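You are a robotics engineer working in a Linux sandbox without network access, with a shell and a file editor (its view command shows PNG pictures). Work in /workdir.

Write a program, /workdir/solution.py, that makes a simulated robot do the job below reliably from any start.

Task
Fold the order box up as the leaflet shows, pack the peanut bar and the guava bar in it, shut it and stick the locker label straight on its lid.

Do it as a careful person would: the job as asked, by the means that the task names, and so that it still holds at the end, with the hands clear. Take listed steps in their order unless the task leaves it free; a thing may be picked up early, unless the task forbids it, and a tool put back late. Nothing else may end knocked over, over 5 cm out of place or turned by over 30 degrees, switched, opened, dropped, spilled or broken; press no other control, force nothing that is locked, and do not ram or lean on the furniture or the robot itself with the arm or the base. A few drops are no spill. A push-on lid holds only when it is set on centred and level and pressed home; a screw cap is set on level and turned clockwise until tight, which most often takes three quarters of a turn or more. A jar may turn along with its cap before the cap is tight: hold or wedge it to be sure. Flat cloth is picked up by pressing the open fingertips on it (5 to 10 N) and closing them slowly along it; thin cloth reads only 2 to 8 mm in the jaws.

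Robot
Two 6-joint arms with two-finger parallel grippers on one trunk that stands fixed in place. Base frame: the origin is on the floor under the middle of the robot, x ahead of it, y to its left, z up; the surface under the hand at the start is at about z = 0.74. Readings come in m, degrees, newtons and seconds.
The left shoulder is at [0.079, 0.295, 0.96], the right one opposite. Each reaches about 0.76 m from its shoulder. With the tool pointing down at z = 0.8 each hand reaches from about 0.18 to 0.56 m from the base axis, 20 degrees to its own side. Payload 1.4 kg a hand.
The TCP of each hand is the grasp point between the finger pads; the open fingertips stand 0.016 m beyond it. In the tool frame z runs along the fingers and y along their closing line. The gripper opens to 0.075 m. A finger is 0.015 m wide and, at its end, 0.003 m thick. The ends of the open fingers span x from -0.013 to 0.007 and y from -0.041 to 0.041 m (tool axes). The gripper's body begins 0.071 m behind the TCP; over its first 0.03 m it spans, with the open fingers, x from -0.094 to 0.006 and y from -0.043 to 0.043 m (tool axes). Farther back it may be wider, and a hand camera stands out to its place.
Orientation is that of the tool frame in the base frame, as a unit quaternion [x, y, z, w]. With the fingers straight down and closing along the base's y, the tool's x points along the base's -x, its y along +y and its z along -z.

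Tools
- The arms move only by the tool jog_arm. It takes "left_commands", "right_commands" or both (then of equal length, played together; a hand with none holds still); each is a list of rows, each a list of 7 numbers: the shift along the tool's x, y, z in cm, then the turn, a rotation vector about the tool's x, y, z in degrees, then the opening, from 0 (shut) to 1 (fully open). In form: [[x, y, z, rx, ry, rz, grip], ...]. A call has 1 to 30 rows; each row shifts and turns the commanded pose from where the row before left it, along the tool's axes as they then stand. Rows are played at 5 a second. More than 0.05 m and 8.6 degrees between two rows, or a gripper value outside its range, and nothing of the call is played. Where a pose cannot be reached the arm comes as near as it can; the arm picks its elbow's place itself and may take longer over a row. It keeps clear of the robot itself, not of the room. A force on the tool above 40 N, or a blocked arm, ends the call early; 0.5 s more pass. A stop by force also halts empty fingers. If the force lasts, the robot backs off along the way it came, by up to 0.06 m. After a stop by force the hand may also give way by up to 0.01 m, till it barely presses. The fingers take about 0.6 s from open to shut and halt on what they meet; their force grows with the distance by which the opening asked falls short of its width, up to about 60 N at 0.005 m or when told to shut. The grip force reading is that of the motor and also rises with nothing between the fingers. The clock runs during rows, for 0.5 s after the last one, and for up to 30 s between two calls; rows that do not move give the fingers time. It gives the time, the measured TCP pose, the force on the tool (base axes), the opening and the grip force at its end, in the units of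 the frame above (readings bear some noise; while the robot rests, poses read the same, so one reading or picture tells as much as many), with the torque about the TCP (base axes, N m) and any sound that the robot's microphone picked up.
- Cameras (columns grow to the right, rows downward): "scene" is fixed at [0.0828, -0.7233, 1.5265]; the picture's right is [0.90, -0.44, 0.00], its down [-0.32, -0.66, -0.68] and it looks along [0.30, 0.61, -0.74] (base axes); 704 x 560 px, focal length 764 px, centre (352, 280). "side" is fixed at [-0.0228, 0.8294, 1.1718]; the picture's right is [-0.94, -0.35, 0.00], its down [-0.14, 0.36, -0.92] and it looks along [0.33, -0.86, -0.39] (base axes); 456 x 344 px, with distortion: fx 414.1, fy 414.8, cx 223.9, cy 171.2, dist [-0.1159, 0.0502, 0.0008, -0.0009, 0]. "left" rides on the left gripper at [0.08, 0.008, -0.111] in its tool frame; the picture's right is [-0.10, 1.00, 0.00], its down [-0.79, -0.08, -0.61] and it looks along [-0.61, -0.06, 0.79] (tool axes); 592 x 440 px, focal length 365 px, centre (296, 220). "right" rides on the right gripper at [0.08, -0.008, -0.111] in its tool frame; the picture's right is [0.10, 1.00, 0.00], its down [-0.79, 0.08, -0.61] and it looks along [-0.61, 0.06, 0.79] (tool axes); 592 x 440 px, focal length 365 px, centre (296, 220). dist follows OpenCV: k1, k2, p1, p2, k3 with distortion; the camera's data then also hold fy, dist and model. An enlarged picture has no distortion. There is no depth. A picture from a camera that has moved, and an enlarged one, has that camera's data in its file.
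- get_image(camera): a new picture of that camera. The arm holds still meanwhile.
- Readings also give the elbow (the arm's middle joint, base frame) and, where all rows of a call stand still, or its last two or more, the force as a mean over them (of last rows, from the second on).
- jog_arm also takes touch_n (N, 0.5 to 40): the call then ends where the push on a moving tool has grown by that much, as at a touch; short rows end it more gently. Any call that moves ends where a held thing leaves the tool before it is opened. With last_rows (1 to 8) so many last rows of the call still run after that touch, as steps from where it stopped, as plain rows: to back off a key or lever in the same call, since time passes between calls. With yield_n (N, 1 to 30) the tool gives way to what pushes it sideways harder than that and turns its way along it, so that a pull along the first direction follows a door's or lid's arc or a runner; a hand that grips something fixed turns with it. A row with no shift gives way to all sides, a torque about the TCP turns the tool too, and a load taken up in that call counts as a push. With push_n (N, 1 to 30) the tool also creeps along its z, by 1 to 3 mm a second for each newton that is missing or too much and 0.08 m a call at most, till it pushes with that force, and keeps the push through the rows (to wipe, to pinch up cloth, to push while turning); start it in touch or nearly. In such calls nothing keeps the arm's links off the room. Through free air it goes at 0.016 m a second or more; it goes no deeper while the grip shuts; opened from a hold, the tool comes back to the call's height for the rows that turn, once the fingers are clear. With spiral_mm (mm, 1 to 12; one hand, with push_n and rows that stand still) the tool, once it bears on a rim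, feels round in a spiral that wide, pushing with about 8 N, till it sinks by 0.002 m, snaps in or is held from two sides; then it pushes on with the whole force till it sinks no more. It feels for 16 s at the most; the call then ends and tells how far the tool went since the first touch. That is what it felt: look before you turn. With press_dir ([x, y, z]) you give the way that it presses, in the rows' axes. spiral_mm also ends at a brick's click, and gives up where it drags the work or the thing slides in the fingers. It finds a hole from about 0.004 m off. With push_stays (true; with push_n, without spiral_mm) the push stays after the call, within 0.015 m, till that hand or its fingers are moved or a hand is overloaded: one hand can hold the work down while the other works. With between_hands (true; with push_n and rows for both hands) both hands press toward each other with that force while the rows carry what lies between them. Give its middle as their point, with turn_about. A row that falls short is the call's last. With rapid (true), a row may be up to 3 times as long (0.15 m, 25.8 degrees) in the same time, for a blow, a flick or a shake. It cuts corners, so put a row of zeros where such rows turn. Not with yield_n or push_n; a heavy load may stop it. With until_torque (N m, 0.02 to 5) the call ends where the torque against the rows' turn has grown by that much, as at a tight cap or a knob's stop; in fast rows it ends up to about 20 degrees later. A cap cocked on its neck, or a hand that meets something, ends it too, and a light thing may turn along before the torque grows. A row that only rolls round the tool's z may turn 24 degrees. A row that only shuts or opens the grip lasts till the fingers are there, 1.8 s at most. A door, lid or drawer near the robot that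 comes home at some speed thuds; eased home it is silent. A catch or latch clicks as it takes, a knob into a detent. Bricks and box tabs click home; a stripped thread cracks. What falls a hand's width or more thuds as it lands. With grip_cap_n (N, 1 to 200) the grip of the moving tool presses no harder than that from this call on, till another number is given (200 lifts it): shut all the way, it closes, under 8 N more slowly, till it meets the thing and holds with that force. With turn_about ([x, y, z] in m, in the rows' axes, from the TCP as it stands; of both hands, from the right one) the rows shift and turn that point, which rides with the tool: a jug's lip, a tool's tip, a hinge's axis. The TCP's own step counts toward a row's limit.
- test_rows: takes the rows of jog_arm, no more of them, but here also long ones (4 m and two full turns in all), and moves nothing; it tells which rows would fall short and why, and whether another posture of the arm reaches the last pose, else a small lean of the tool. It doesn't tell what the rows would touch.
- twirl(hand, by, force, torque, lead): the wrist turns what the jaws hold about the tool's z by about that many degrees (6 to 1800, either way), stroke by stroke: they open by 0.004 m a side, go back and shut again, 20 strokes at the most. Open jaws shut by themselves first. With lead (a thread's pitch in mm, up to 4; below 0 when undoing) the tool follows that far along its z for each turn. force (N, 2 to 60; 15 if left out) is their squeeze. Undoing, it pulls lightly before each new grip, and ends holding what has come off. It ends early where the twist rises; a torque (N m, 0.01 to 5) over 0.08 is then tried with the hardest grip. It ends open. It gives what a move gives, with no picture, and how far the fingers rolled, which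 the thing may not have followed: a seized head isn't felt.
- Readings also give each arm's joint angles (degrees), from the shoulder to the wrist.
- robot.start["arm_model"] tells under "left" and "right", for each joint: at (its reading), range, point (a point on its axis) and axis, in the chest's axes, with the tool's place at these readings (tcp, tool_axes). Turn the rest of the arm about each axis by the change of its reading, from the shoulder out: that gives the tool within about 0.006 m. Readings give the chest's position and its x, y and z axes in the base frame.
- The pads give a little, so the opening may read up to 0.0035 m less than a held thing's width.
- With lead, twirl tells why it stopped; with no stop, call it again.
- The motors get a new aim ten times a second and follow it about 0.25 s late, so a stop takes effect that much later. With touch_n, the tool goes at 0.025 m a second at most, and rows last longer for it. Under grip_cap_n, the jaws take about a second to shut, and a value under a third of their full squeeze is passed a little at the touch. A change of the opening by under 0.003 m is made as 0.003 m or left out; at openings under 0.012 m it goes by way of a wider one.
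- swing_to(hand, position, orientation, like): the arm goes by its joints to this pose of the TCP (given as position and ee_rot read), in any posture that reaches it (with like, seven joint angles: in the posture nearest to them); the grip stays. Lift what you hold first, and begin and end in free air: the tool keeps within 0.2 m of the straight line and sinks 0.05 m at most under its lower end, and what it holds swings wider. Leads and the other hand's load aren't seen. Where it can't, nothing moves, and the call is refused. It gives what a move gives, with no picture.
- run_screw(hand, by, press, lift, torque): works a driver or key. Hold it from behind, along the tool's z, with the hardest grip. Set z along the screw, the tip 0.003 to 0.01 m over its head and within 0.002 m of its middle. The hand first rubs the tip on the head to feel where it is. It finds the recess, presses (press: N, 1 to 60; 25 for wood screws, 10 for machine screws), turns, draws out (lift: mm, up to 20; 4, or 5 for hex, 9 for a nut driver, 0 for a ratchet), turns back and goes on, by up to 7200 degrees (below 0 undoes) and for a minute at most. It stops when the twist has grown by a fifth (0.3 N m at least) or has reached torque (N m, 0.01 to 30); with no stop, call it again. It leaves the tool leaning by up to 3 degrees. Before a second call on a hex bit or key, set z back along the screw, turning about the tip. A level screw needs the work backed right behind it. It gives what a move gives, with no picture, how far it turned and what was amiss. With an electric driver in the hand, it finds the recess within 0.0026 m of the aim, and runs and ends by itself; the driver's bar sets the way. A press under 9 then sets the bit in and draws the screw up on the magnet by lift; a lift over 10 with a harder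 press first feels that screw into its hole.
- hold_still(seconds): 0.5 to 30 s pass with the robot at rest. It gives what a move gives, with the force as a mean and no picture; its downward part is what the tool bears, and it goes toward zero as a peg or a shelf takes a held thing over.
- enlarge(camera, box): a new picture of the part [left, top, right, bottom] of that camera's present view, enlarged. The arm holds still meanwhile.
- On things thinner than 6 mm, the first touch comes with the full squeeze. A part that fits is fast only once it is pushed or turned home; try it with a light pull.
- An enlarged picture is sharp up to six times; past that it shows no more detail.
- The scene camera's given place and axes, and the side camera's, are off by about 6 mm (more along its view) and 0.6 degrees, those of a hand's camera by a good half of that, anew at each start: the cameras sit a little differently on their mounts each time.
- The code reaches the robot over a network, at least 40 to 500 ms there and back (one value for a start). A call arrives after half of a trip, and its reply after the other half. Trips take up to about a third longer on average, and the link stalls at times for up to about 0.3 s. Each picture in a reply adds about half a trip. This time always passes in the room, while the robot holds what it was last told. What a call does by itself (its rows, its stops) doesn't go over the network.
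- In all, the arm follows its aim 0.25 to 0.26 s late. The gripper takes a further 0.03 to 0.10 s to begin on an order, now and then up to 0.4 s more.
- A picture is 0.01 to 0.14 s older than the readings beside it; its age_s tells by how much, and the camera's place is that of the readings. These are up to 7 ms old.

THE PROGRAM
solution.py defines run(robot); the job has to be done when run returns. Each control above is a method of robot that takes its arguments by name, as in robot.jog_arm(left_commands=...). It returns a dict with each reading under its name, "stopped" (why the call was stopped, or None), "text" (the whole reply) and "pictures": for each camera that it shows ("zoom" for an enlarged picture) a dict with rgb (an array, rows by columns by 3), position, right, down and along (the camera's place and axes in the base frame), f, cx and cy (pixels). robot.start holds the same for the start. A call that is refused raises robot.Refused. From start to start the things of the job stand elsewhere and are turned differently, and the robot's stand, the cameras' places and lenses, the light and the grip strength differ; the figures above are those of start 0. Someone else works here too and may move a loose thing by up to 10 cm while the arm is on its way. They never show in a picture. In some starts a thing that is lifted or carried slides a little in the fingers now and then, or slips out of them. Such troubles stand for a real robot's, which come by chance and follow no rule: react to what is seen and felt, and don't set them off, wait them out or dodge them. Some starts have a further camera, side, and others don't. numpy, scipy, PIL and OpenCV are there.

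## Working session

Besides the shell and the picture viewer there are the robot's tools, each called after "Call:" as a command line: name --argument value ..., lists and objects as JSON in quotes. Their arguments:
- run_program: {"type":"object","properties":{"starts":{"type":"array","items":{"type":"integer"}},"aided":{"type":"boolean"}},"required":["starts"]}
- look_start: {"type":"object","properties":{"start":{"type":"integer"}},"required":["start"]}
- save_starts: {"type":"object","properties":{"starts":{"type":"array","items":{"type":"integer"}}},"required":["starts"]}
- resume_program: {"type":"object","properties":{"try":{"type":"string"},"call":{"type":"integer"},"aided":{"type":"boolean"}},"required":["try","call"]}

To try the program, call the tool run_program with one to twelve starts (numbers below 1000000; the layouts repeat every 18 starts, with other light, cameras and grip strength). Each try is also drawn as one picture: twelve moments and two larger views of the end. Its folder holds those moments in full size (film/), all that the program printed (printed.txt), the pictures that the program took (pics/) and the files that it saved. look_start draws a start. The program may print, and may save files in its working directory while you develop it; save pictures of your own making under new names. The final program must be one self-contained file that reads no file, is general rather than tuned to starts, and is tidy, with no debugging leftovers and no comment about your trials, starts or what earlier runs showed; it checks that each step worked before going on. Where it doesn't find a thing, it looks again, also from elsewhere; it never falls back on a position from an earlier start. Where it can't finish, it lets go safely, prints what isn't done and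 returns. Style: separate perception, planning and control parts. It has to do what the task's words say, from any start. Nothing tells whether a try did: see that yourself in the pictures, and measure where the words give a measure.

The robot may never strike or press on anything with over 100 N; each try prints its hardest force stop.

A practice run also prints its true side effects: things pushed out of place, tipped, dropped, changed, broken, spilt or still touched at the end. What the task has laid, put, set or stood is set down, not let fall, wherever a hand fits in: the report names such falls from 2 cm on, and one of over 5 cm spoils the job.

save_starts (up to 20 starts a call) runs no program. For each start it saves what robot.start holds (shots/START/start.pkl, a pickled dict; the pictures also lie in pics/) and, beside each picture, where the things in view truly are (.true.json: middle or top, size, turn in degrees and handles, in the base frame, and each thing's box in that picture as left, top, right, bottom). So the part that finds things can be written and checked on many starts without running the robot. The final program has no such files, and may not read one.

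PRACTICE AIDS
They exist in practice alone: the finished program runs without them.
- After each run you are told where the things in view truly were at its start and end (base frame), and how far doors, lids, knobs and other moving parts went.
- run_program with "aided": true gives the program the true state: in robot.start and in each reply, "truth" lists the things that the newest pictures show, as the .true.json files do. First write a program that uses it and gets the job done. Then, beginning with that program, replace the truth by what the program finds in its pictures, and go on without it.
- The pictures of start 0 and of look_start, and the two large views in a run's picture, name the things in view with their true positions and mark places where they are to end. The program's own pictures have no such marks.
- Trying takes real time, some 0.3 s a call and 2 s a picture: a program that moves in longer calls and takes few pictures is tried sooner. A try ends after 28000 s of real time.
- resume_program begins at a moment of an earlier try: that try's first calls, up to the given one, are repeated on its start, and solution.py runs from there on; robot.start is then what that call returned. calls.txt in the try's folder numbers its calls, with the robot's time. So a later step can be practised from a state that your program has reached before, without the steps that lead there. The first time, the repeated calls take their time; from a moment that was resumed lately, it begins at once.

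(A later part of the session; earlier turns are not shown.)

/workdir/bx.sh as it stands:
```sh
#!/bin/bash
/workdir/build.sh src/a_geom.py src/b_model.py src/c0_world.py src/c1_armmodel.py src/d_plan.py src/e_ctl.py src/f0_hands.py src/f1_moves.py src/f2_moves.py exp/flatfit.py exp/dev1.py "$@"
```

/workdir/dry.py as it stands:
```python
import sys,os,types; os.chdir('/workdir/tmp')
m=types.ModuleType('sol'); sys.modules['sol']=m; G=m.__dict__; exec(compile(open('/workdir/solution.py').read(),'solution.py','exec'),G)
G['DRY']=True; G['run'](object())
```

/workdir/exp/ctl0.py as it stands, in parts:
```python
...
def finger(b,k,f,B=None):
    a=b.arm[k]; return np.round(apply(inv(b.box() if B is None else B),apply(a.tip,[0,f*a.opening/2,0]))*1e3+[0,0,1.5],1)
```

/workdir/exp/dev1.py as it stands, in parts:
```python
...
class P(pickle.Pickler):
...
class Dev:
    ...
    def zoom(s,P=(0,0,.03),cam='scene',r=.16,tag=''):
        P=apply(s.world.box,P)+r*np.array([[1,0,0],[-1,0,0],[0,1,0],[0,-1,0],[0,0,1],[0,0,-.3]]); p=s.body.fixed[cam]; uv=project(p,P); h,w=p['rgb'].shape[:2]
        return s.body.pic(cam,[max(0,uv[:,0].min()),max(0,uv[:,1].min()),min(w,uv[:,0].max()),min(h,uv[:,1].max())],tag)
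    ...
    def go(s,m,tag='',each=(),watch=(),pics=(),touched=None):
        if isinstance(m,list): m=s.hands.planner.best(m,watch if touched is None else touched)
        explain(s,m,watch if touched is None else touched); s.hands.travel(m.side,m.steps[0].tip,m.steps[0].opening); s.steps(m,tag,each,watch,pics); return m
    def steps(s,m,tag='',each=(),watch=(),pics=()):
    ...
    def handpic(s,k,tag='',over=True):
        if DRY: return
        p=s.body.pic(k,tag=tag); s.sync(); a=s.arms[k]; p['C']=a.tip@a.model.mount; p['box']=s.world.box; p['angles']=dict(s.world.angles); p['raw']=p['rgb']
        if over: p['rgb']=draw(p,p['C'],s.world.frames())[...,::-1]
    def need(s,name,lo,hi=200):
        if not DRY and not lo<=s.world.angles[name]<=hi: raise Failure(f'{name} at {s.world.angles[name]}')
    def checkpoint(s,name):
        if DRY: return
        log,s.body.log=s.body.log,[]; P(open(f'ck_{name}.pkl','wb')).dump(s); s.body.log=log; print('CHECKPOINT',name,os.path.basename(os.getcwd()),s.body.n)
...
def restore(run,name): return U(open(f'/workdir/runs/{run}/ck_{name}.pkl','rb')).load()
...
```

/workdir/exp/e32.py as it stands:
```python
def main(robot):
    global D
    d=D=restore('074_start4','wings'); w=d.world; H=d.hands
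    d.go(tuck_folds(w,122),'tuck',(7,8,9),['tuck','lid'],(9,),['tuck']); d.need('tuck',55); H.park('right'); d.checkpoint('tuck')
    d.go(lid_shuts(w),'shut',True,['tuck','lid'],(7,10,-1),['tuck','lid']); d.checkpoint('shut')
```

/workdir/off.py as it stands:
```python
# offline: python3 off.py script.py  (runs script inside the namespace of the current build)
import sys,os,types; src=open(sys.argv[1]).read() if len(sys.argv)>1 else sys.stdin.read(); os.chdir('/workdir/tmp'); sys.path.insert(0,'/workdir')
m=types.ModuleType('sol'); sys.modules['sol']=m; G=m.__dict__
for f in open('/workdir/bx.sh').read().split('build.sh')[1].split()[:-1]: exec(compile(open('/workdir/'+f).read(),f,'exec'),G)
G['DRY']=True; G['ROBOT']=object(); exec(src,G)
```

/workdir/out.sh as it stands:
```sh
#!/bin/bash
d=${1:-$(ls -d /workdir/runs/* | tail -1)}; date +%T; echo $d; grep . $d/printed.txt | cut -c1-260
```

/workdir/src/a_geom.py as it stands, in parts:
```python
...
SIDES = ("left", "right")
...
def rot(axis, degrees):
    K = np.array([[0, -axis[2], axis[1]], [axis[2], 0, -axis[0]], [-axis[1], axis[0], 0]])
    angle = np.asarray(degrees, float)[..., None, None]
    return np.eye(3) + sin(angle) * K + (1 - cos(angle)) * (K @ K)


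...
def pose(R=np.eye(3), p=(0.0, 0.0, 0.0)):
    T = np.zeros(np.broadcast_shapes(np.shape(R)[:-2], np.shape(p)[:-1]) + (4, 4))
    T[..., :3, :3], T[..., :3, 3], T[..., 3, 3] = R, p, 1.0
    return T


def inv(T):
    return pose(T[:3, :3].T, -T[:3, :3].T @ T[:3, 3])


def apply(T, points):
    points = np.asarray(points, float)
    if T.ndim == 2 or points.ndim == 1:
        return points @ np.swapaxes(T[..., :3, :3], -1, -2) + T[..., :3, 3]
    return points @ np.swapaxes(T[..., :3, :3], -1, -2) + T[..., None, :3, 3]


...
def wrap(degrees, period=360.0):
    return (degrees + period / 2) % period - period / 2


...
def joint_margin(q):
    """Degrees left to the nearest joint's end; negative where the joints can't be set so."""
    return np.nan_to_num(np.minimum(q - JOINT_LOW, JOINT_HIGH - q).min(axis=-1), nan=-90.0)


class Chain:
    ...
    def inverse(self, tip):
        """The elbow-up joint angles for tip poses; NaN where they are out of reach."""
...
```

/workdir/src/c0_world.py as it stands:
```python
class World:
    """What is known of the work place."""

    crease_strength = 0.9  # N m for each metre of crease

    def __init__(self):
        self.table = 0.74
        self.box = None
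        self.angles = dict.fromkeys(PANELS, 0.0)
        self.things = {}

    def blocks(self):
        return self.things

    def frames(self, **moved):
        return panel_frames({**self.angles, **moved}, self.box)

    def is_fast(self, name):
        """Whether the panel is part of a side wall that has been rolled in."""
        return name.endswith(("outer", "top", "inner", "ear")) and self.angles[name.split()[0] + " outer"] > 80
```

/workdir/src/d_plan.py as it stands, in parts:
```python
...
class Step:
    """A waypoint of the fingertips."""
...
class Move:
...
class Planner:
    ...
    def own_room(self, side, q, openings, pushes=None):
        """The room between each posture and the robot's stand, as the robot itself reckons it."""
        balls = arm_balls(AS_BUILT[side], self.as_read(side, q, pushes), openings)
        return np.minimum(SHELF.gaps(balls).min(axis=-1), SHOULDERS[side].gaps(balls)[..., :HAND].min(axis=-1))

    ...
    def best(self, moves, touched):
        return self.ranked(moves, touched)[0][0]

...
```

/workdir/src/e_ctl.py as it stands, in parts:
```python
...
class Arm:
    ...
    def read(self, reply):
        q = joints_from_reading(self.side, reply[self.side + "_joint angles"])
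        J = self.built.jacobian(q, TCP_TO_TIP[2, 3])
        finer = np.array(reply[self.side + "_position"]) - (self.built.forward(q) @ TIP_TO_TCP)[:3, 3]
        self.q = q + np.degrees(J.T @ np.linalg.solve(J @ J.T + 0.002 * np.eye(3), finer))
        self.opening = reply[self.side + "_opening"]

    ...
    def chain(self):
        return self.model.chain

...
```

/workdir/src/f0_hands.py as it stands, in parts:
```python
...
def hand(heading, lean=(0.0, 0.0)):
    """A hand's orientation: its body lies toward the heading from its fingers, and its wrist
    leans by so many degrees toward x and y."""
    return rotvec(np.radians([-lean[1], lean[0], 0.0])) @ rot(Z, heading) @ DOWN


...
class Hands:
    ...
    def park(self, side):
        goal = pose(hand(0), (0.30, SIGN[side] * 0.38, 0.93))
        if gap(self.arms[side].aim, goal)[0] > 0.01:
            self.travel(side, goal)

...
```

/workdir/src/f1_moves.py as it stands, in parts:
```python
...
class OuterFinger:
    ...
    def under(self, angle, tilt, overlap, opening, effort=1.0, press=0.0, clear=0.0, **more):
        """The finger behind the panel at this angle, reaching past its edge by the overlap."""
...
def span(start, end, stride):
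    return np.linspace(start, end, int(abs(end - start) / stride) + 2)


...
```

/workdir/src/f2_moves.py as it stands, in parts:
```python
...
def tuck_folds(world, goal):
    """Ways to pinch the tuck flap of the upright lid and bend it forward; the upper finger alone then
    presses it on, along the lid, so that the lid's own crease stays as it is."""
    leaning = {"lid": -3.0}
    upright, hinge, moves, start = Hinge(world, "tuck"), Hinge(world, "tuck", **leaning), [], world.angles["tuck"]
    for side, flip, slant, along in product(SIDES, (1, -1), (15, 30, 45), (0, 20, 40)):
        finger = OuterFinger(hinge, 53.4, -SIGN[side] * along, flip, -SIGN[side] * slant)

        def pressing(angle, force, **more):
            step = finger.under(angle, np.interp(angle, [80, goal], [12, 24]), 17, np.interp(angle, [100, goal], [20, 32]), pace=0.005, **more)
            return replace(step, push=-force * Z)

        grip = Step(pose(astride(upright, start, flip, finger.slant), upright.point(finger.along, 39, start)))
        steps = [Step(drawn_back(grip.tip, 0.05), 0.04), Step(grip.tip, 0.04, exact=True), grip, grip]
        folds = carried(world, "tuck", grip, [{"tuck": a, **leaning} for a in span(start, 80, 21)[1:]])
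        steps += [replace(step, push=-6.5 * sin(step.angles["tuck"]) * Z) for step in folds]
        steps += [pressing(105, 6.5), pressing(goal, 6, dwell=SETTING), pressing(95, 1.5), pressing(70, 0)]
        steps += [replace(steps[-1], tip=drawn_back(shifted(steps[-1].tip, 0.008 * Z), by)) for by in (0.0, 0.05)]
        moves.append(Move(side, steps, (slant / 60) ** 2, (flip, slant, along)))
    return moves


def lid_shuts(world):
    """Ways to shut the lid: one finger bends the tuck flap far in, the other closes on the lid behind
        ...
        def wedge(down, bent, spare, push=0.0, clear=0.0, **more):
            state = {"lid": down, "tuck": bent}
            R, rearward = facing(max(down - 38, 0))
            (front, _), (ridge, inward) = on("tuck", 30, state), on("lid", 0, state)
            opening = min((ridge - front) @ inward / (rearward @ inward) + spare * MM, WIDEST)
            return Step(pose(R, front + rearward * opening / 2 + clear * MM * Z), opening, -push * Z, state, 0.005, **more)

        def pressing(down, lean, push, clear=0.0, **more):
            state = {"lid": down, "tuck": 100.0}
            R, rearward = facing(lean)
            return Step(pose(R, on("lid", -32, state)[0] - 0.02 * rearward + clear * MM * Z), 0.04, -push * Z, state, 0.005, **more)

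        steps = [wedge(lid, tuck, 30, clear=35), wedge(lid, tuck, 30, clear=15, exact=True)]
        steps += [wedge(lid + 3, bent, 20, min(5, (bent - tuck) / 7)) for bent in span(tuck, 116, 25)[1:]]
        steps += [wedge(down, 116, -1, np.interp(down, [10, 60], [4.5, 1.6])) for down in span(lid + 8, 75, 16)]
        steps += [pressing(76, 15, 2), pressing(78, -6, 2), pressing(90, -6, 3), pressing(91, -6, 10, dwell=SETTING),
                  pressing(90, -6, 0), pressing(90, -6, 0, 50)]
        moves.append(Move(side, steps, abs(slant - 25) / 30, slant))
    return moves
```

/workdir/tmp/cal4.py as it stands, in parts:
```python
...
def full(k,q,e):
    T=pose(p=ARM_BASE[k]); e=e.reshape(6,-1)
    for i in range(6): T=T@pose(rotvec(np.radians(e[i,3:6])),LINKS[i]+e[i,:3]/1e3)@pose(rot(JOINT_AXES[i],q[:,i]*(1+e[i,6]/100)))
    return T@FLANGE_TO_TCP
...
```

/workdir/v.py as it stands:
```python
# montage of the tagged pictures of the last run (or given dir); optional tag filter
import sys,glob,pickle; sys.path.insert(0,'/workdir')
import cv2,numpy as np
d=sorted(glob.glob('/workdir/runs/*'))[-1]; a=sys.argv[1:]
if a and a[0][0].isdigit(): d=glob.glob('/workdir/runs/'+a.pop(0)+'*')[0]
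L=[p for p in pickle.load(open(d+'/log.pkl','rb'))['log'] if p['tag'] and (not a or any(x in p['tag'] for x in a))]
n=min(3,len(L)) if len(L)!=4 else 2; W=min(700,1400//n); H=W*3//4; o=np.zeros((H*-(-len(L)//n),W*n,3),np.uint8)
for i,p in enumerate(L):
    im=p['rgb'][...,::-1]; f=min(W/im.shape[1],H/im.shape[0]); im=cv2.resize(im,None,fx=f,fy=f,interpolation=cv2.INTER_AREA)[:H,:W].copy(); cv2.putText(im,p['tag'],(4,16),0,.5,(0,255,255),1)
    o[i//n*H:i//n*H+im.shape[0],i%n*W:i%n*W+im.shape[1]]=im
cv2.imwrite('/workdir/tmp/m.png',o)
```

Call:
resume_program --try "074_start4" --call 294 --aided true

```text
start 4: the program ran to its end; ended at 837 s after 8 calls; force stops 0; side effects: none; picture: runs/079_start4/film.png
truly, at the start (base frame, m): order box middle [0.365, 0.065, 0.741], turned -96.0 degrees; peanut bar middle [0.58, 0.353, 0.748], turned 123.0 degrees; order box inside top [0.369, 0.064, 0.743], turned -96.0 degrees; guava bar middle [0.319, 0.309, 0.748], turned 105.0 degrees; locker label middle [0.524, -0.265, 0.815], turned -123.0 degrees; order box right front ear middle [0.269, -0.04, 0.741], turned to -0.0 degrees (shut 90.0, open 0.0); order box right outer wall middle [0.352, -0.057, 0.741], turned to -0.0 degrees (shut 90.0, open 0.0); order box right wall top middle [0.348, -0.089, 0.741], turned to 0.0 degrees (shut 90.0, open 0.0); order box right inner wall middle [0.345, -0.121, 0.741], turned to 0.0 degrees (shut 90.0, open 0.0); order box front wall middle [0.281, 0.074, 0.741], turned to 0.0 degrees (shut 90.0, open 0.0); order box left front ear middle [0.294, 0.188, 0.741], turned to -0.0 degrees (shut 90.0, open 0.0); order box left inner wall middle [0.386, 0.25, 0.741], turned to 0.0 degrees (shut 90.0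, open 0.0); order box left wall top middle [0.382, 0.219, 0.741], turned to 0.0 degrees (shut 90.0, open 0.0); order box left outer wall middle [0.379, 0.186, 0.741], turned to -0.0 degrees (shut 90.0, open 0.0); order box right back ear middle [0.436, -0.059, 0.741], turned to 0.0 degrees (shut 90.0, open 0.0); order box back wall middle [0.45, 0.055, 0.741], turned to -0.0 degrees (shut 90.0, open 0.0)
truly, at the end (base frame, m): order box middle [0.362, 0.038, 0.741], turned -89.0 degrees; peanut bar middle [0.369, 0.01, 0.751], turned 92.0 degrees; order box inside top [0.366, 0.039, 0.743], turned -89.0 degrees; guava bar middle [0.365, 0.073, 0.751], turned 92.0 degrees; locker label middle [0.524, -0.265, 0.815], turned -123.0 degrees; order box tuck flap middle [0.402, 0.039, 0.926], turned to 48.0 degrees (shut 90.0, open 0.0); order box right lid wing middle [0.4, -0.04, 0.856], turned to 96.3 degrees (shut 90.0, open 0.0); order box lid middle [0.42, 0.04, 0.854], turned to -0.5 degrees (shut 90.0, open 0.0); order box right wall top middle [0.364, -0.052, 0.799], turned to 90.8 degrees (shut 90.0, open 0.0); order box left lid wing middle [0.396, 0.12, 0.856], turned to 94.6 degrees (shut 90.0, open 0.0); order box right inner wall middle [0.364, -0.048, 0.771], turned to 88.5 degrees (shut 90.0, open 0.0); order box right front ear middle [0.333, -0.052, 0.769], turned to 89.5 degrees (shut 90.0, open 0.0); order box right outer wall middle [0.364, -0.055, 0.771], turned to 89.5 degrees (shut 90.0, open 0.0); order box front wall middle [0.306, 0.037, 0.77], turned to 90.1 degrees (shut 90.0, open 0.0); order box right back ear middle [0.396, -0.051, 0.769], turned to 89.5 degrees (shut 90.0, open 0.0); order box back wall middle [0.419, 0.04, 0.771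], turned to 89.7 degrees (shut 90.0, open 0.0)
truly, parts that move: order box right front ear turns from 90 (shut) to 0 (open) degrees: -0 at the start, -0 to 89.5 on the way, 89.5 at the end; order box right outer wall turns from 90 (shut) to 0 (open) degrees: -0 at the start, -0 to 89.5 on the way, 89.5 at the end; order box right wall top turns from 90 (shut) to 0 (open) degrees: 0 at the start, 0 to 90.8 on the way, 90.8 at the end; order box right inner wall turns from 90 (shut) to 0 (open) degrees: 0 at the start, 0 to 88.5 on the way, 88.5 at the end; order box front wall turns from 90 (shut) to 0 (open) degrees: 0 at the start, 0 to 90.1 on the way, 90.1 at the end; order box left front ear turns from 90 (shut) to 0 (open) degrees: -0 at the start, -0 to -0 on the way, -0 at the end; order box left inner wall turns from 90 (shut) to 0 (open) degrees: 0 at the start, 0 to 86 on the way, 86 at the end; order box left wall top turns from 90 (shut) to 0 (open) degrees: 0 at the start, 0 to 93.3 on the way, 93.3 at the end
```

```bash
cd /workdir && ./out.sh | sed 's/ lt=93 li=86//; s/front=.. back=.. //' && python3 v.py
```

```text
09:21:04
/workdir/runs/079_start4
right (1, 45, 0) 0.58 {} margin 14
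297 818s tuck7 box 361,39,1.5 lid=4 tuck=73 lw=95? rw=97 | r 18,-3,179 e-0,2,3 w[-0.6 -0.8 -6.3] o2.3
298 820s tuck8 box 361,39,1.5 lid=5 tuck=102 lw=95? rw=97 | r 13,-3,154 e-3,2,-1 w[ 0.8 -0.2 -6.3] o23.0
301 831s tuck9 box 362,39,1.3 tuck=59 lw=95 lt=93? li=86? rw=96 | r 0,-18,106 e-14,-13,-36 w[ 3.8 2.4 -3.6] o32.2
302 837s tuck13 box 362,38,1.5 tuck=48 lw=95 lt=93? li=86? rw=96 | r -11,-40,202 e3,-0,4 w[-1.3 -0.8 -0.1] o19.1
EXC Failure('tuck at 48.0') [('main', 1541), ('need', 1484)]
```

```bash
cd /workdir && python3 - <<'E'
s=open('src/f2_moves.py').read()
s=s.replace('''        def pressing(angle, force, **more):
            step = finger.under(angle, np.interp(angle, [80, goal], [12, 24]), 17, np.interp(angle, [100, goal], [20, 32]), pace=0.005, **more)
            return replace(step, push=-force * Z)''','''        def pressing(angle, force, **more):
            tilt, overlap, opening, back = (np.interp(angle, [100, goal], ends) for ends in ((16, 22), (19, 24), (20, 32), (0.1, 0.4)))
            step = finger.under(angle, tilt, overlap, opening, pace=0.005, **more)
            return replace(step, push=force * (back * world.box[:3, 0] - Z))''').replace("pressing(105, 6.5), pressing(goal, 6, dwell","pressing(105, 6), pressing(goal, 5.5, dwell")
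open('src/f2_moves.py','w').write(s)
E
./bx.sh exp/e32.py && python3 dry.py
```

```text
left (-1, 30, 0) 0.38 {} margin 9
left 25 0.76 {'front': (3, 9)} margin 18
```

Call:
resume_program --try "074_start4" --call 294 --aided true

```text
start 4: the program ran to its end; ended at 883 s after 31 calls; force stops 0; side effects: ob box lid is still touched; ob box flap is still touched; picture: runs/080_start4/film.png
truly, at the start (base frame, m): order box middle [0.365, 0.065, 0.741], turned -96.0 degrees; peanut bar middle [0.58, 0.353, 0.748], turned 123.0 degrees; order box inside top [0.369, 0.064, 0.743], turned -96.0 degrees; guava bar middle [0.319, 0.309, 0.748], turned 105.0 degrees; locker label middle [0.524, -0.265, 0.815], turned -123.0 degrees; order box right front ear middle [0.269, -0.04, 0.741], turned to -0.0 degrees (shut 90.0, open 0.0); order box right outer wall middle [0.352, -0.057, 0.741], turned to -0.0 degrees (shut 90.0, open 0.0); order box right wall top middle [0.348, -0.089, 0.741], turned to 0.0 degrees (shut 90.0, open 0.0); order box right inner wall middle [0.345, -0.121, 0.741], turned to 0.0 degrees (shut 90.0, open 0.0); order box front wall middle [0.281, 0.074, 0.741], turned to 0.0 degrees (shut 90.0, open 0.0); order box left front ear middle [0.294, 0.188, 0.741], turned to -0.0 degrees (shut 90.0, open 0.0); order box left inner wall middle [0.386, 0.25, 0.741], turned to 0.0 degrees (shut 90.0, open 0.0); order box left wall top middle [0.382, 0.219, 0.741], turned to 0.0 degrees (shut 90.0, open 0.0); order box left outer wall middle [0.379, 0.186, 0.741], turned to -0.0 degrees (shut 90.0, open 0.0); order box right back ear middle [0.436, -0.059, 0.741], turned to 0.0 degrees (shut 90.0, open 0.0); order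 box back wall middle [0.45, 0.055, 0.741], turned to -0.0 degrees (shut 90.0, open 0.0)
truly, at the end (base frame, m): order box middle [0.261, 0.042, 0.746], turned -90.0 degrees; peanut bar middle [0.273, 0.013, 0.755], turned 90.0 degrees; order box inside top [0.265, 0.042, 0.748], turned -90.0 degrees; guava bar middle [0.273, 0.078, 0.757], turned 90.0 degrees; locker label middle [0.524, -0.265, 0.815], turned -123.0 degrees; order box lid middle [0.326, 0.038, 0.858], turned to -5.0 degrees (shut 90.0, open 0.0); order box left lid wing middle [0.305, 0.118, 0.864], turned to 94.5 degrees (shut 90.0, open 0.0); order box tuck flap middle [0.312, 0.037, 0.897], turned to 133.6 degrees (shut 90.0, open 0.0); order box left wall top middle [0.262, 0.13, 0.807], turned to 93.2 degrees (shut 90.0, open 0.0); order box back wall middle [0.318, 0.041, 0.775], turned to 88.7 degrees (shut 90.0, open 0.0); order box left inner wall middle [0.261, 0.127, 0.778], turned to 86.0 degrees (shut 90.0, open 0.0); order box left outer wall middle [0.261, 0.134, 0.778], turned to 89.5 degrees (shut 90.0, open 0.0); order box right lid wing middle [0.305, -0.041, 0.859], turned to 96.7 degrees (shut 90.0, open 0.0); order box left front ear middle [0.23, 0.131, 0.777], turned to 89.5 degrees (shut 90.0, open 0.0); order box front wall middle [0.205, 0.041, 0.776], turned to 90.3 degrees (shut 90.0, open 0.0); order box right wall top middle [0.261, -0.05, 0.801], turned to 90.8 degrees (shut 90.0, open 0.0)
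truly, parts that move: order box right front ear turns from 90 (shut) to 0 (open) degrees: -0 at the start, -0 to 89.5 on the way, 89.5 at the end; order box right outer wall turns from 90 (shut) to 0 (open) degrees: -0 at the start, -0 to 89.5 on the way, 89.5 at the end; order box right wall top turns from 90 (shut) to 0 (open) degrees: 0 at the start, 0 to 90.8 on the way, 90.8 at the end; order box right inner wall turns from 90 (shut) to 0 (open) degrees: 0 at the start, 0 to 88.5 on the way, 88.5 at the end; order box front wall turns from 90 (shut) to 0 (open) degrees: 0 at the start, 0 to 90.3 on the way, 90.3 at the end; order box left front ear turns from 90 (shut) to 0 (open) degrees: -0 at the start, -0 to 89.5 on the way, 89.5 at the end; order box left inner wall turns from 90 (shut) to 0 (open) degrees: 0 at the start, 0 to 86 on the way, 86 at the end; order box left wall top turns from 90 (shut) to 0 (open) degrees: 0 at the start, 0 to 93.3 on the way, 93.2 at the end
```

```bash
cd /workdir && ./out.sh | sed 's/ lt=93?* li=86?*//; s/front=.. back=.. //' && python3 v.py
```

```text
09:23:34
/workdir/runs/080_start4
left (-1, 30, 0) 0.38 {} margin 9
298 819s tuck7 box 350,34,0.1 TILT3 lid=1 tuck=80 lw=95 rw=97 | l 29,-0,178 e-0,0,1 w[ 1.4 -0.4 -7.7] o2.3
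299 821s tuck8 box 350,34,0.1 TILT1 tuck=83 lw=95 rw=97 | l 33,0,163 e3,1,8 w[ 1.4 -0.7 -7.4] o23.2
302 832s tuck9 box 351,34,-0.1 TILT4 tuck=107 lw=95 rw=97 | l 38,1,151 e5,1,7 w[-0.4 0.5 -4.7] o32.2
303 838s tuck13 box 351,34,-0.1 tuck=63 lw=95 rw=97 | l -7,25,199 e1,1,-1 w[-2.1 1.3 0.1] o19.8
CHECKPOINT tuck 080_start4 303
left 25 0.82 {'front': (3, 10)} margin 18
305 844s shut1 box 351,34,-0.1 tuck=63 lw=95 rw=97 | l 59,33,197 e-1,1,-0 w[0.3 0.1 0. ] o57.7
306 846s shut2 box 351,34,-0.1 lid=4 tuck=88 lw=95 rw=97 | l 44,35,171 e-4,3,-1 w[ 0.5 -0.1 -2.6] o51.7
307 847s shut3 box 351,34,-0.1 lid=7 tuck=110 lw=95 rw=97 | l 40,35,155 e-8,3,-8 w[ 0.6 0.5 -2.6] o52.0
308 848s shut4 box 351,34,-0.1 lid=4 tuck=122 lw=95 rw=97 | l 36,37,142 e-14,5,-12 w[ 1.1 0.7 -1.6] o49.0
  >> 309 stopped in row 4 (left hand): the held thing left the tool; the commanded pose is now the measured one
310 852s shut5 box 345,37,1.5 lid=5 tuck=139 lw=95 rw=97 | l 34,36,139 e0,0,0 w[ 0.1 -0.2 -1. ] o26.9
311 854s shut6 box 335,33,2.0 lid=8 tuck=137 lw=95 rw=97 | l 29,35,136 e1,3,-3 w[-0.4 -0.2 -2.8] o31.5
313 856s shut7 box 333,32,2.5 lid=13 tuck=141 lw=95 rw=97 | l 24,35,127 e8,2,4 w[-0.8 -1. -4.6] o32.7
314 859s shut8 box 329,31,2.9 lid=18 tuck=143 lw=95 rw=97 | l 19,34,114 e12,-0,8 w[-1. -1.4 -4.7] o34.5
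315 860s shut9 box 328,31,3.0 lid=27 tuck=143 lw=95 rw=97 | l 14,32,102 e15,-3,14 w[ 0.6 -2.1 -6.3] o34.5
317 862s shut10 box 327,31,2.9 lid=42 tuck=142 lw=95 rw=97 | l 10,28,85 e15,-6,17 w[-0.8 -1.2 -4.8] o34.7
318 865s shut11 box 322,30,2.6 lid=22 tuck=135 lw=95 rw=97 | l 19,28,90 e26,-8,16 w[-2.8 -1. -4.2] o39.6
319 866s shut12 box 321,30,2.3 lid=6 tuck=136 lw=95 rw=97 | l 31,28,98 e38,-7,19 w[-3.5 -3.6 -9.1] o39.1
320 868s shut13 box 321,30,1.9 TILT5 lid=13 tuck=135 lw=95 rw=97 | l 35,28,95 e45,-7,33 w[ -1.8 -7. -18. ] o39.3
322 879s shut14 box 312,31,-0.0 TILT49 lid=62 tuck=136 lw=94 rw=97 | l 54,27,73 e55,-8,12 w[-6.2 -0.8 -8.5] o39.3
323 880s shut15 box 283,33,-1.3 TILT55 lid=62 tuck=136 lw=94 rw=97 | l 57,28,72 e31,-7,10 w[-3.9 -1.1 -1.9] o39.3
325 883s shut16 box 261,42,-0.1 TILT2 lid=-5 tuck=134 lw=94 rw=97 | l 46,25,108 e-4,0,-5 w[0.6 1.2 2.5] o39.3
CHECKPOINT shut 080_start4 325
```

```bash
cd /workdir && python3 - <<'E'
s=open('src/f2_moves.py').read()
a=s.index("        steps += [wedge(lid + 3, bent"); b=s.index("        steps += [pressing(76, 15")
s=s[:a]+'''        steps += [wedge(lid + 3, 85, 20, 2, tracked=True), wedge(lid + 8, 105, 10, 2.8, tracked=True)]
        steps += [wedge(down, np.interp(down, [20, 45], [108, 116]), 0, np.interp(down, [20, 60], [3, 1.8]), tracked=True)
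                  for down in span(lid + 20, 75, 16)]
'''+s[b:]
open('src/f2_moves.py','w').write(s)
E
cat > exp/e33.py <<'E'
def main(robot):
    global D
    d=D=restore('080_start4','tuck'); w=d.world; H=d.hands
    m=H.planner.best(lid_shuts(w),['tuck','lid']); a=replace(m,steps=m.steps[:-6]); b=replace(m,steps=m.steps[-7:])
    d.go(a,'shut',True,['tuck','lid'],(5,-1),['tuck','lid']); d.need('lid',66); d.need('tuck',100,130); d.checkpoint('in')
    d.steps(b,'press',True,['tuck','lid'],(2,-1)); d.checkpoint('shut')
E
./bx.sh exp/e33.py && python3 dry.py
```

```text
left 25 0.82 {'front': (3, 8)} margin 18
```

Call:
resume_program --try "080_start4" --call 303 --aided true

```text
start 4: the program ran to its end; ended at 880 s after 20 calls; force stops 0; side effects: none; picture: runs/081_start4/film.png
truly, at the start (base frame, m): order box middle [0.365, 0.065, 0.741], turned -96.0 degrees; peanut bar middle [0.58, 0.353, 0.748], turned 123.0 degrees; order box inside top [0.369, 0.064, 0.743], turned -96.0 degrees; guava bar middle [0.319, 0.309, 0.748], turned 105.0 degrees; locker label middle [0.524, -0.265, 0.815], turned -123.0 degrees; order box right front ear middle [0.269, -0.04, 0.741], turned to -0.0 degrees (shut 90.0, open 0.0); order box right outer wall middle [0.352, -0.057, 0.741], turned to -0.0 degrees (shut 90.0, open 0.0); order box right wall top middle [0.348, -0.089, 0.741], turned to 0.0 degrees (shut 90.0, open 0.0); order box right inner wall middle [0.345, -0.121, 0.741], turned to 0.0 degrees (shut 90.0, open 0.0); order box front wall middle [0.281, 0.074, 0.741], turned to 0.0 degrees (shut 90.0, open 0.0); order box left front ear middle [0.294, 0.188, 0.741], turned to -0.0 degrees (shut 90.0, open 0.0); order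 box left inner wall middle [0.386, 0.25, 0.741], turned to 0.0 degrees (shut 90.0, open 0.0); order box left wall top middle [0.382, 0.219, 0.741], turned to 0.0 degrees (shut 90.0, open 0.0); order box left outer wall middle [0.379, 0.186, 0.741], turned to -0.0 degrees (shut 90.0, open 0.0); order box right back ear middle [0.436, -0.059, 0.741], turned to 0.0 degrees (shut 90.0, open 0.0); order box back wall middle [0.45, 0.055, 0.741], turned to -0.0 degrees (shut 90.0, open 0.0)
truly, at the end (base frame, m): order box middle [0.359, 0.032, 0.741], turned -90.0 degrees; peanut bar middle [0.365, 0.004, 0.751], turned 90.0 degrees; order box inside top [0.363, 0.032, 0.743], turned -90.0 degrees; guava bar middle [0.363, 0.067, 0.751], turned 90.0 degrees; locker label middle [0.524, -0.265, 0.815], turned -123.0 degrees; order box left wall top middle [0.359, 0.122, 0.799], turned to 93.2 degrees (shut 90.0, open 0.0); order box lid middle [0.359, 0.032, 0.797], turned to 91.1 degrees (shut 90.0, open 0.0); order box front wall middle [0.302, 0.032, 0.77], turned to 89.1 degrees (shut 90.0, open 0.0); order box tuck flap middle [0.305, 0.032, 0.769], turned to 88.5 degrees (shut 90.0, open 0.0); order box left lid wing middle [0.359, 0.113, 0.776], turned to 94.6 degrees (shut 90.0, open 0.0); order box left front ear middle [0.327, 0.122, 0.77], turned to 89.5 degrees (shut 90.0, open 0.0); order box left inner wall middle [0.359, 0.119, 0.771], turned to 86.1 degrees (shut 90.0, open 0.0); order box left outer wall middle [0.359, 0.126, 0.771], turned to 89.5 degrees (shut 90.0, open 0.0); order box back wall middle [0.415, 0.032, 0.771], turned to 91.3 degrees (shut 90.0, open 0.0); order box right wall top middle [0.359, -0.058, 0.799], turned to 90.8 degrees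 (shut 90.0, open 0.0); order box right lid wing middle [0.359, -0.047, 0.776], turned to 96.4 degrees (shut 90.0, open 0.0)
truly, parts that move: order box right front ear turns from 90 (shut) to 0 (open) degrees: -0 at the start, -0 to 89.5 on the way, 89.5 at the end; order box right outer wall turns from 90 (shut) to 0 (open) degrees: -0 at the start, -0 to 89.5 on the way, 89.5 at the end; order box right wall top turns from 90 (shut) to 0 (open) degrees: 0 at the start, 0 to 90.8 on the way, 90.8 at the end; order box right inner wall turns from 90 (shut) to 0 (open) degrees: 0 at the start, 0 to 88.5 on the way, 88.5 at the end; order box front wall turns from 90 (shut) to 0 (open) degrees: 0 at the start, 0 to 90.1 on the way, 89.1 at the end; order box left front ear turns from 90 (shut) to 0 (open) degrees: -0 at the start, -0 to 89.5 on the way, 89.5 at the end; order box left inner wall turns from 90 (shut) to 0 (open) degrees: 0 at the start, 0 to 86.1 on the way, 86.1 at the end; order box left wall top turns from 90 (shut) to 0 (open) degrees: 0 at the start, 0 to 93.3 on the way, 93.2 at the end
```

```bash
cd /workdir && ./out.sh | sed 's/ lt=93?* li=86?*//; s/front=.. back=.. //' && python3 v.py
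```

```text
09:25:41
/workdir/runs/081_start4
left 25 0.82 {'front': (3, 8)} margin 18
305 844s shut1 box 351,34,-0.1 tuck=63 lw=95 rw=97 | l 60,33,197 e-1,1,0 w[ 0.4 -0.1 -0.2] o57.7
306 846s shut2 box 351,34,-0.1 lid=4 tuck=89 lw=95 rw=97 | l 44,35,171 e-4,3,1 w[0.1 0.2 0.6] o51.7
307 847s shut3 box 351,34,-0.1 lid=8 tuck=106 lw=95 rw=97 | l 32,35,158 e-3,3,2 w[0.7 1.3 1.6] o41.2
308 849s shut4 box 351,34,-0.1 lid=13 tuck=113 lw=95 rw=97 | l 17,34,150 e5,2,6 w[1.6 0.9 1.1] o32.7
310 852s shut5 box 350,34,0.1 lid=25 tuck=119 lw=95 rw=96 | l 4,32,134 e6,-0,9 w[ 1.5 0.2 -0.4] o34.0
311 854s shut6 box 350,34,0.2 lid=49 tuck=121 lw=95 rw=96 | l -18,30,107 e-5,-3,-0 w[ 0.6 -1.6 -5. ] o34.7
312 856s shut7 box 350,34,0.2 lid=65 tuck=119 lw=95 rw=96 | l -29,30,86 e-5,-3,-3 w[ 2.1 -1.5 -5.6] o35.0
314 858s shut8 box 353,33,0.2 lid=78 tuck=117 lw=95 rw=96 | l -34,29,67 e-3,-5,-1 w[ 6.3 -2.4 -8. ] o35.0
CHECKPOINT in 081_start4 314
315 861s press1 box 359,32,-0.1 lid=74 tuck=102 lw=95 rw=96 | l -37,31,77 e8,-4,4 w[-1.3 0.8 -1.2] o38.6
317 862s press2 box 359,32,-0.1 lid=78 tuck=99 lw=95 rw=96 | l -37,31,78 e9,-3,0 w[-1.2 0.4 -0.9] o41.2
318 864s press3 box 359,32,-0.1 lid=91 tuck=89 lw=95 rw=96 | l -39,31,63 e9,-3,1 w[-1.1 1. -2.1] o41.2
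320 875s press4 box 359,32,-0.1 lid=91 tuck=88 lw=95 rw=96 | l -40,32,61 e8,-2,0 w[-0.8 0.7 -9. ] o41.2
321 876s press5 box 359,32,-0.1 lid=91 tuck=88 lw=95 rw=96 | l -40,32,62 e8,-2,0 w[-1. 1. 1.1] o41.2
323 879s press6 box 359,32,-0.1 lid=91 tuck=88 lw=95 rw=96 | l -48,36,112 e1,2,0 w[ 0.1 -0.3 -0.5] o41.2
CHECKPOINT shut 081_start4 323
```

View /workdir/tmp/m.png

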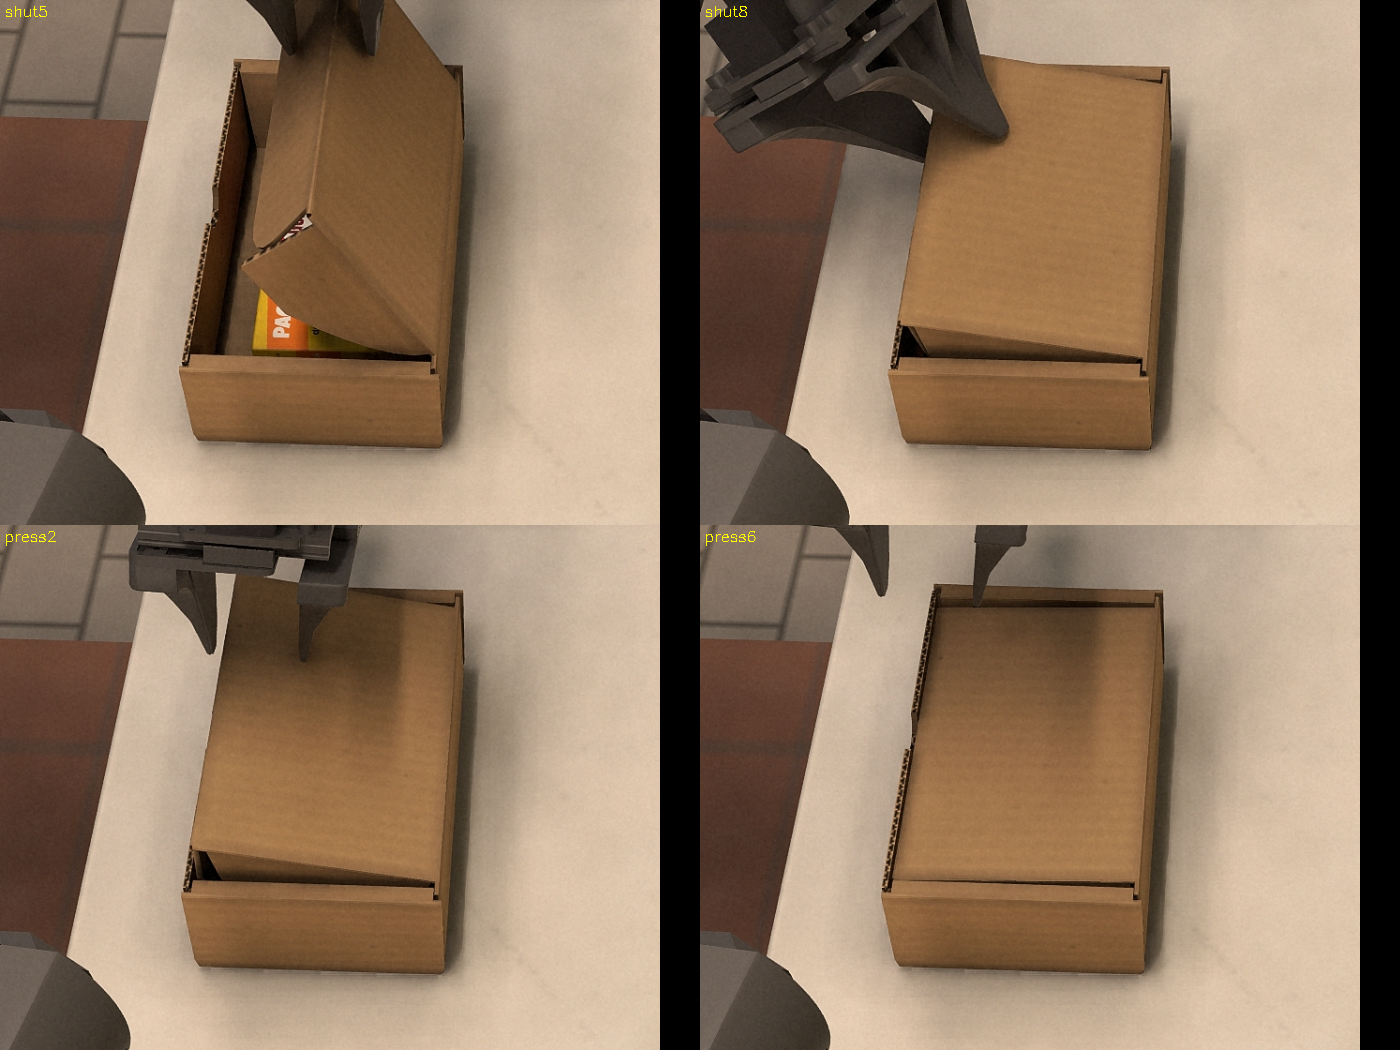

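```bash
cd /workdir
cat > exp/e34.py <<'E'
def main(robot):
    global D
    d=D=restore('081_start4','shut'); w=d.world; H=d.hands; H.park('left')
    t=d.body.truth['locker label']; L=pose(rot(Z,t['yaw']+90),t['centre']); P=apply(inv(w.box),t['centre'])
    d.zoom(P,r=.07,tag='scene'); d.zoom(P,cam='side',r=.07,tag='side')
    for lean,back,up in ((10,.07,.03),(60,.07,.0)):
        d.go([Move('right',[Step(L@pose(hand(0,(-lean,0)),(-back,0,up)),.075)]*2)]); d.handpic('right','h',False)
E
./bx.sh exp/e34.py && python3 dry.py; python3 off.py <<'E'
import json
d=D=restore('081_start4','shut'); w=d.world; H=d.hands; P=H.planner
for s in range(18):
    T={}
    for c in ('scene','side','left','right'):
        f=f'/workdir/shots/{s}/pics/000_{c}.true.json'
        if os.path.exists(f):
            j=json.load(open(f)); T.update({t['name']:t for t in (j if isinstance(j,list) else j['things'])})
    t=T.get('locker label')
    if not t: print(s,'?',T.get('label feeder')); continue
    L=pose(rot(Z,t['yaw']+90),t['centre']); o=''
    for hd in (0,):
      for lean in (45,60,75,90):
        for az in (-60,-30,0,30,60):
            ok=''
            for k in SIDES:
                q=d.arms[k].chain.inverse(np.array([L@pose(rot(Z,az)@hand(hd,(-lean,0)),(-.008,0,0))@pose(p=(0,0,-b)) for b in (0,.04)]))
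                if joint_margin(q).min()>3 and P.own_room(k,q,np.full(2,.02)).min()>.012: ok+=k[0]
            o+='b' if len(ok)>1 else ok or '.'
        o+=' '
    print(s,t['centre'],int(wrap(t['yaw']+90)),t['size'],o)
E
```

```text
right None 0.00 {} margin 25
right None 0.00 {} margin 36
0 [0.268, -0.398, 0.815] 16 [0.076, 0.046, 0.0] ..... ..... ..... ..... 
1 [0.44, -0.245, 0.815] -1 [0.076, 0.046, 0.0] bbrrr bbrrr lbl.r l.... 
2 [0.495, -0.291, 0.815] 0 [0.076, 0.046, 0.0] rrrrr brrrr bb.rr ll... 
3 [0.464, -0.288, 0.815] 38 [0.076, 0.046, 0.0] rrrr. rrrr. b.rr. l.... 
4 [0.524, -0.265, 0.815] -33 [0.076, 0.046, 0.0] .rrrr .bbrr .bbrr lll.. 
5 [0.49, -0.283, 0.815] 12 [0.076, 0.046, 0.0] rrrrr brrrr bb.r. ll... 
6 [0.399, -0.27, 0.815] -38 [0.076, 0.046, 0.0] .bbrr llbbr llb.. ll... 
7 [0.565, -0.361, 0.815] -29 [0.076, 0.046, 0.0] .rrrr .rrrr .rrrr .r... 
8 [0.448, -0.336, 0.815] 20 [0.076, 0.046, 0.0] rrrrr rrrr. b.rr. l.... 
9 [0.355, -0.359, 0.815] -17 [0.076, 0.046, 0.0] rr..r bb..r lr..r l.... 
10 [0.383, -0.28, 0.815] 30 [0.076, 0.046, 0.0] rrrr. b.rr. ...r. ..... 
11 [0.376, -0.263, 0.815] 12 [0.076, 0.046, 0.0] brrrr b..rr b..r. ..... 
12 [0.559, -0.233, 0.815] 19 [0.076, 0.046, 0.0] rrrrr brrrr bbrrr ll... 
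13 [0.522, -0.417, 0.815] -13 [0.076, 0.046, 0.0] rrrrr rrrrr rrrrr ..... 
14 [0.542, -0.297, 0.815] -20 [0.076, 0.046, 0.0] rrrrr .rrrr .brrr .l... 
15 [0.603, -0.264, 0.815] -2 [0.076, 0.046, 0.0] rrrrr rrrrr rrrrr l...r 
16 [0.474, -0.346, 0.815] 39 [0.076, 0.046, 0.0] rrrr. rrrr. ..r.. ..... 
17 [0.405, -0.236, 0.815] -4 [0.076, 0.046, 0.0] bbrrr lbbrr lr..r ..... 
```

Call:
resume_program --try "081_start4" --call 323 --aided true

```text
start 4: the program ran to its end; ended at 893 s after 9 calls; force stops 0; side effects: none; picture: runs/082_start4/film.png
truly, at the start (base frame, m): order box middle [0.365, 0.065, 0.741], turned -96.0 degrees; peanut bar middle [0.58, 0.353, 0.748], turned 123.0 degrees; order box inside top [0.369, 0.064, 0.743], turned -96.0 degrees; guava bar middle [0.319, 0.309, 0.748], turned 105.0 degrees; locker label middle [0.524, -0.265, 0.815], turned -123.0 degrees; order box right front ear middle [0.269, -0.04, 0.741], turned to -0.0 degrees (shut 90.0, open 0.0); order box right outer wall middle [0.352, -0.057, 0.741], turned to -0.0 degrees (shut 90.0, open 0.0); order box right wall top middle [0.348, -0.089, 0.741], turned to 0.0 degrees (shut 90.0, open 0.0); order box right inner wall middle [0.345, -0.121, 0.741], turned to 0.0 degrees (shut 90.0, open 0.0); order box front wall middle [0.281, 0.074, 0.741], turned to 0.0 degrees (shut 90.0, open 0.0); order box left front ear middle [0.294, 0.188, 0.741], turned to -0.0 degrees (shut 90.0, open 0.0); order box left inner wall middle [0.386, 0.25, 0.741], turned to 0.0 degrees (shut 90.0, open 0.0); order box left wall top middle [0.382, 0.219, 0.741], turned to 0.0 degrees (shut 90.0, open 0.0); order box left outer wall middle [0.379, 0.186, 0.741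], turned to -0.0 degrees (shut 90.0, open 0.0); order box right back ear middle [0.436, -0.059, 0.741], turned to 0.0 degrees (shut 90.0, open 0.0); order box back wall middle [0.45, 0.055, 0.741], turned to -0.0 degrees (shut 90.0, open 0.0)
truly, at the end (base frame, m): order box middle [0.359, 0.032, 0.741], turned -90.0 degrees; peanut bar middle [0.365, 0.004, 0.751], turned 90.0 degrees; guava bar middle [0.363, 0.067, 0.751], turned 90.0 degrees; locker label middle [0.524, -0.265, 0.815], turned -123.0 degrees; label feeder middle [0.575, -0.298, 0.777], turned -123.0 degrees; order box right back ear middle [0.39, -0.058, 0.769], turned to 89.5 degrees (shut 90.0, open 0.0); order box right wall top middle [0.359, -0.058, 0.799], turned to 90.8 degrees (shut 90.0, open 0.0); order box right outer wall middle [0.359, -0.061, 0.771], turned to 89.5 degrees (shut 90.0, open 0.0); order box right inner wall middle [0.359, -0.054, 0.771], turned to 88.5 degrees (shut 90.0, open 0.0); order box right lid wing middle [0.359, -0.047, 0.776], turned to 96.4 degrees (shut 90.0, open 0.0); order box right front ear middle [0.327, -0.058, 0.77], turned to 89.5 degrees (shut 90.0, open 0.0); order box back wall middle [0.415, 0.032, 0.771], turned to 91.3 degrees (shut 90.0, open 0.0); order box lid middle [0.359, 0.032, 0.797], turned to 91.1 degrees (shut 90.0, open 0.0); order box tuck flap middle [0.305, 0.032, 0.769], turned to 88.5 degrees (shut 90.0, open 0.0); order box front wall middle [0.302, 0.032, 0.77], turned to 89.1 degrees (shut 90.0, open 0.0); order box left wall top middle [0.359, 0.122, 0.799], turned to 93.2 degrees (shut 90.0, open 0.0)
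truly, parts that move: order box right front ear turns from 90 (shut) to 0 (open) degrees: -0 at the start, -0 to 89.5 on the way, 89.5 at the end; order box right outer wall turns from 90 (shut) to 0 (open) degrees: -0 at the start, -0 to 89.5 on the way, 89.5 at the end; order box right wall top turns from 90 (shut) to 0 (open) degrees: 0 at the start, 0 to 90.8 on the way, 90.8 at the end; order box right inner wall turns from 90 (shut) to 0 (open) degrees: 0 at the start, 0 to 88.5 on the way, 88.5 at the end; order box front wall turns from 90 (shut) to 0 (open) degrees: 0 at the start, 0 to 90.1 on the way, 89.1 at the end; order box left front ear turns from 90 (shut) to 0 (open) degrees: -0 at the start, -0 to 89.5 on the way, 89.5 at the end; order box left inner wall turns from 90 (shut) to 0 (open) degrees: 0 at the start, 0 to 86.1 on the way, 86.1 at the end; order box left wall top turns from 90 (shut) to 0 (open) degrees: 0 at the start, 0 to 93.2 on the way, 93.2 at the end
```

```bash
cd /workdir && ./out.sh && python3 v.py
```

```text
09:27:27
/workdir/runs/082_start4
right None 0.00 {} margin 25
328 888s 1 box 359,32,0.1 front=89 back=91 lid=91 tuck=88 lw=95? lt=93? li=86 rw=96 | r 107,-261,103 e1,-2,-1 w[0.1 0.2 0.3] o73.1
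right None 0.00 {} margin 36
331 892s 1 box 359,32,0.1 front=89 back=91 lid=91 tuck=88 lw=95? lt=93? li=86 rw=96 | r 106,-261,72 e0,-2,-2 w[-1. 0.7 1. ] o73.1
```

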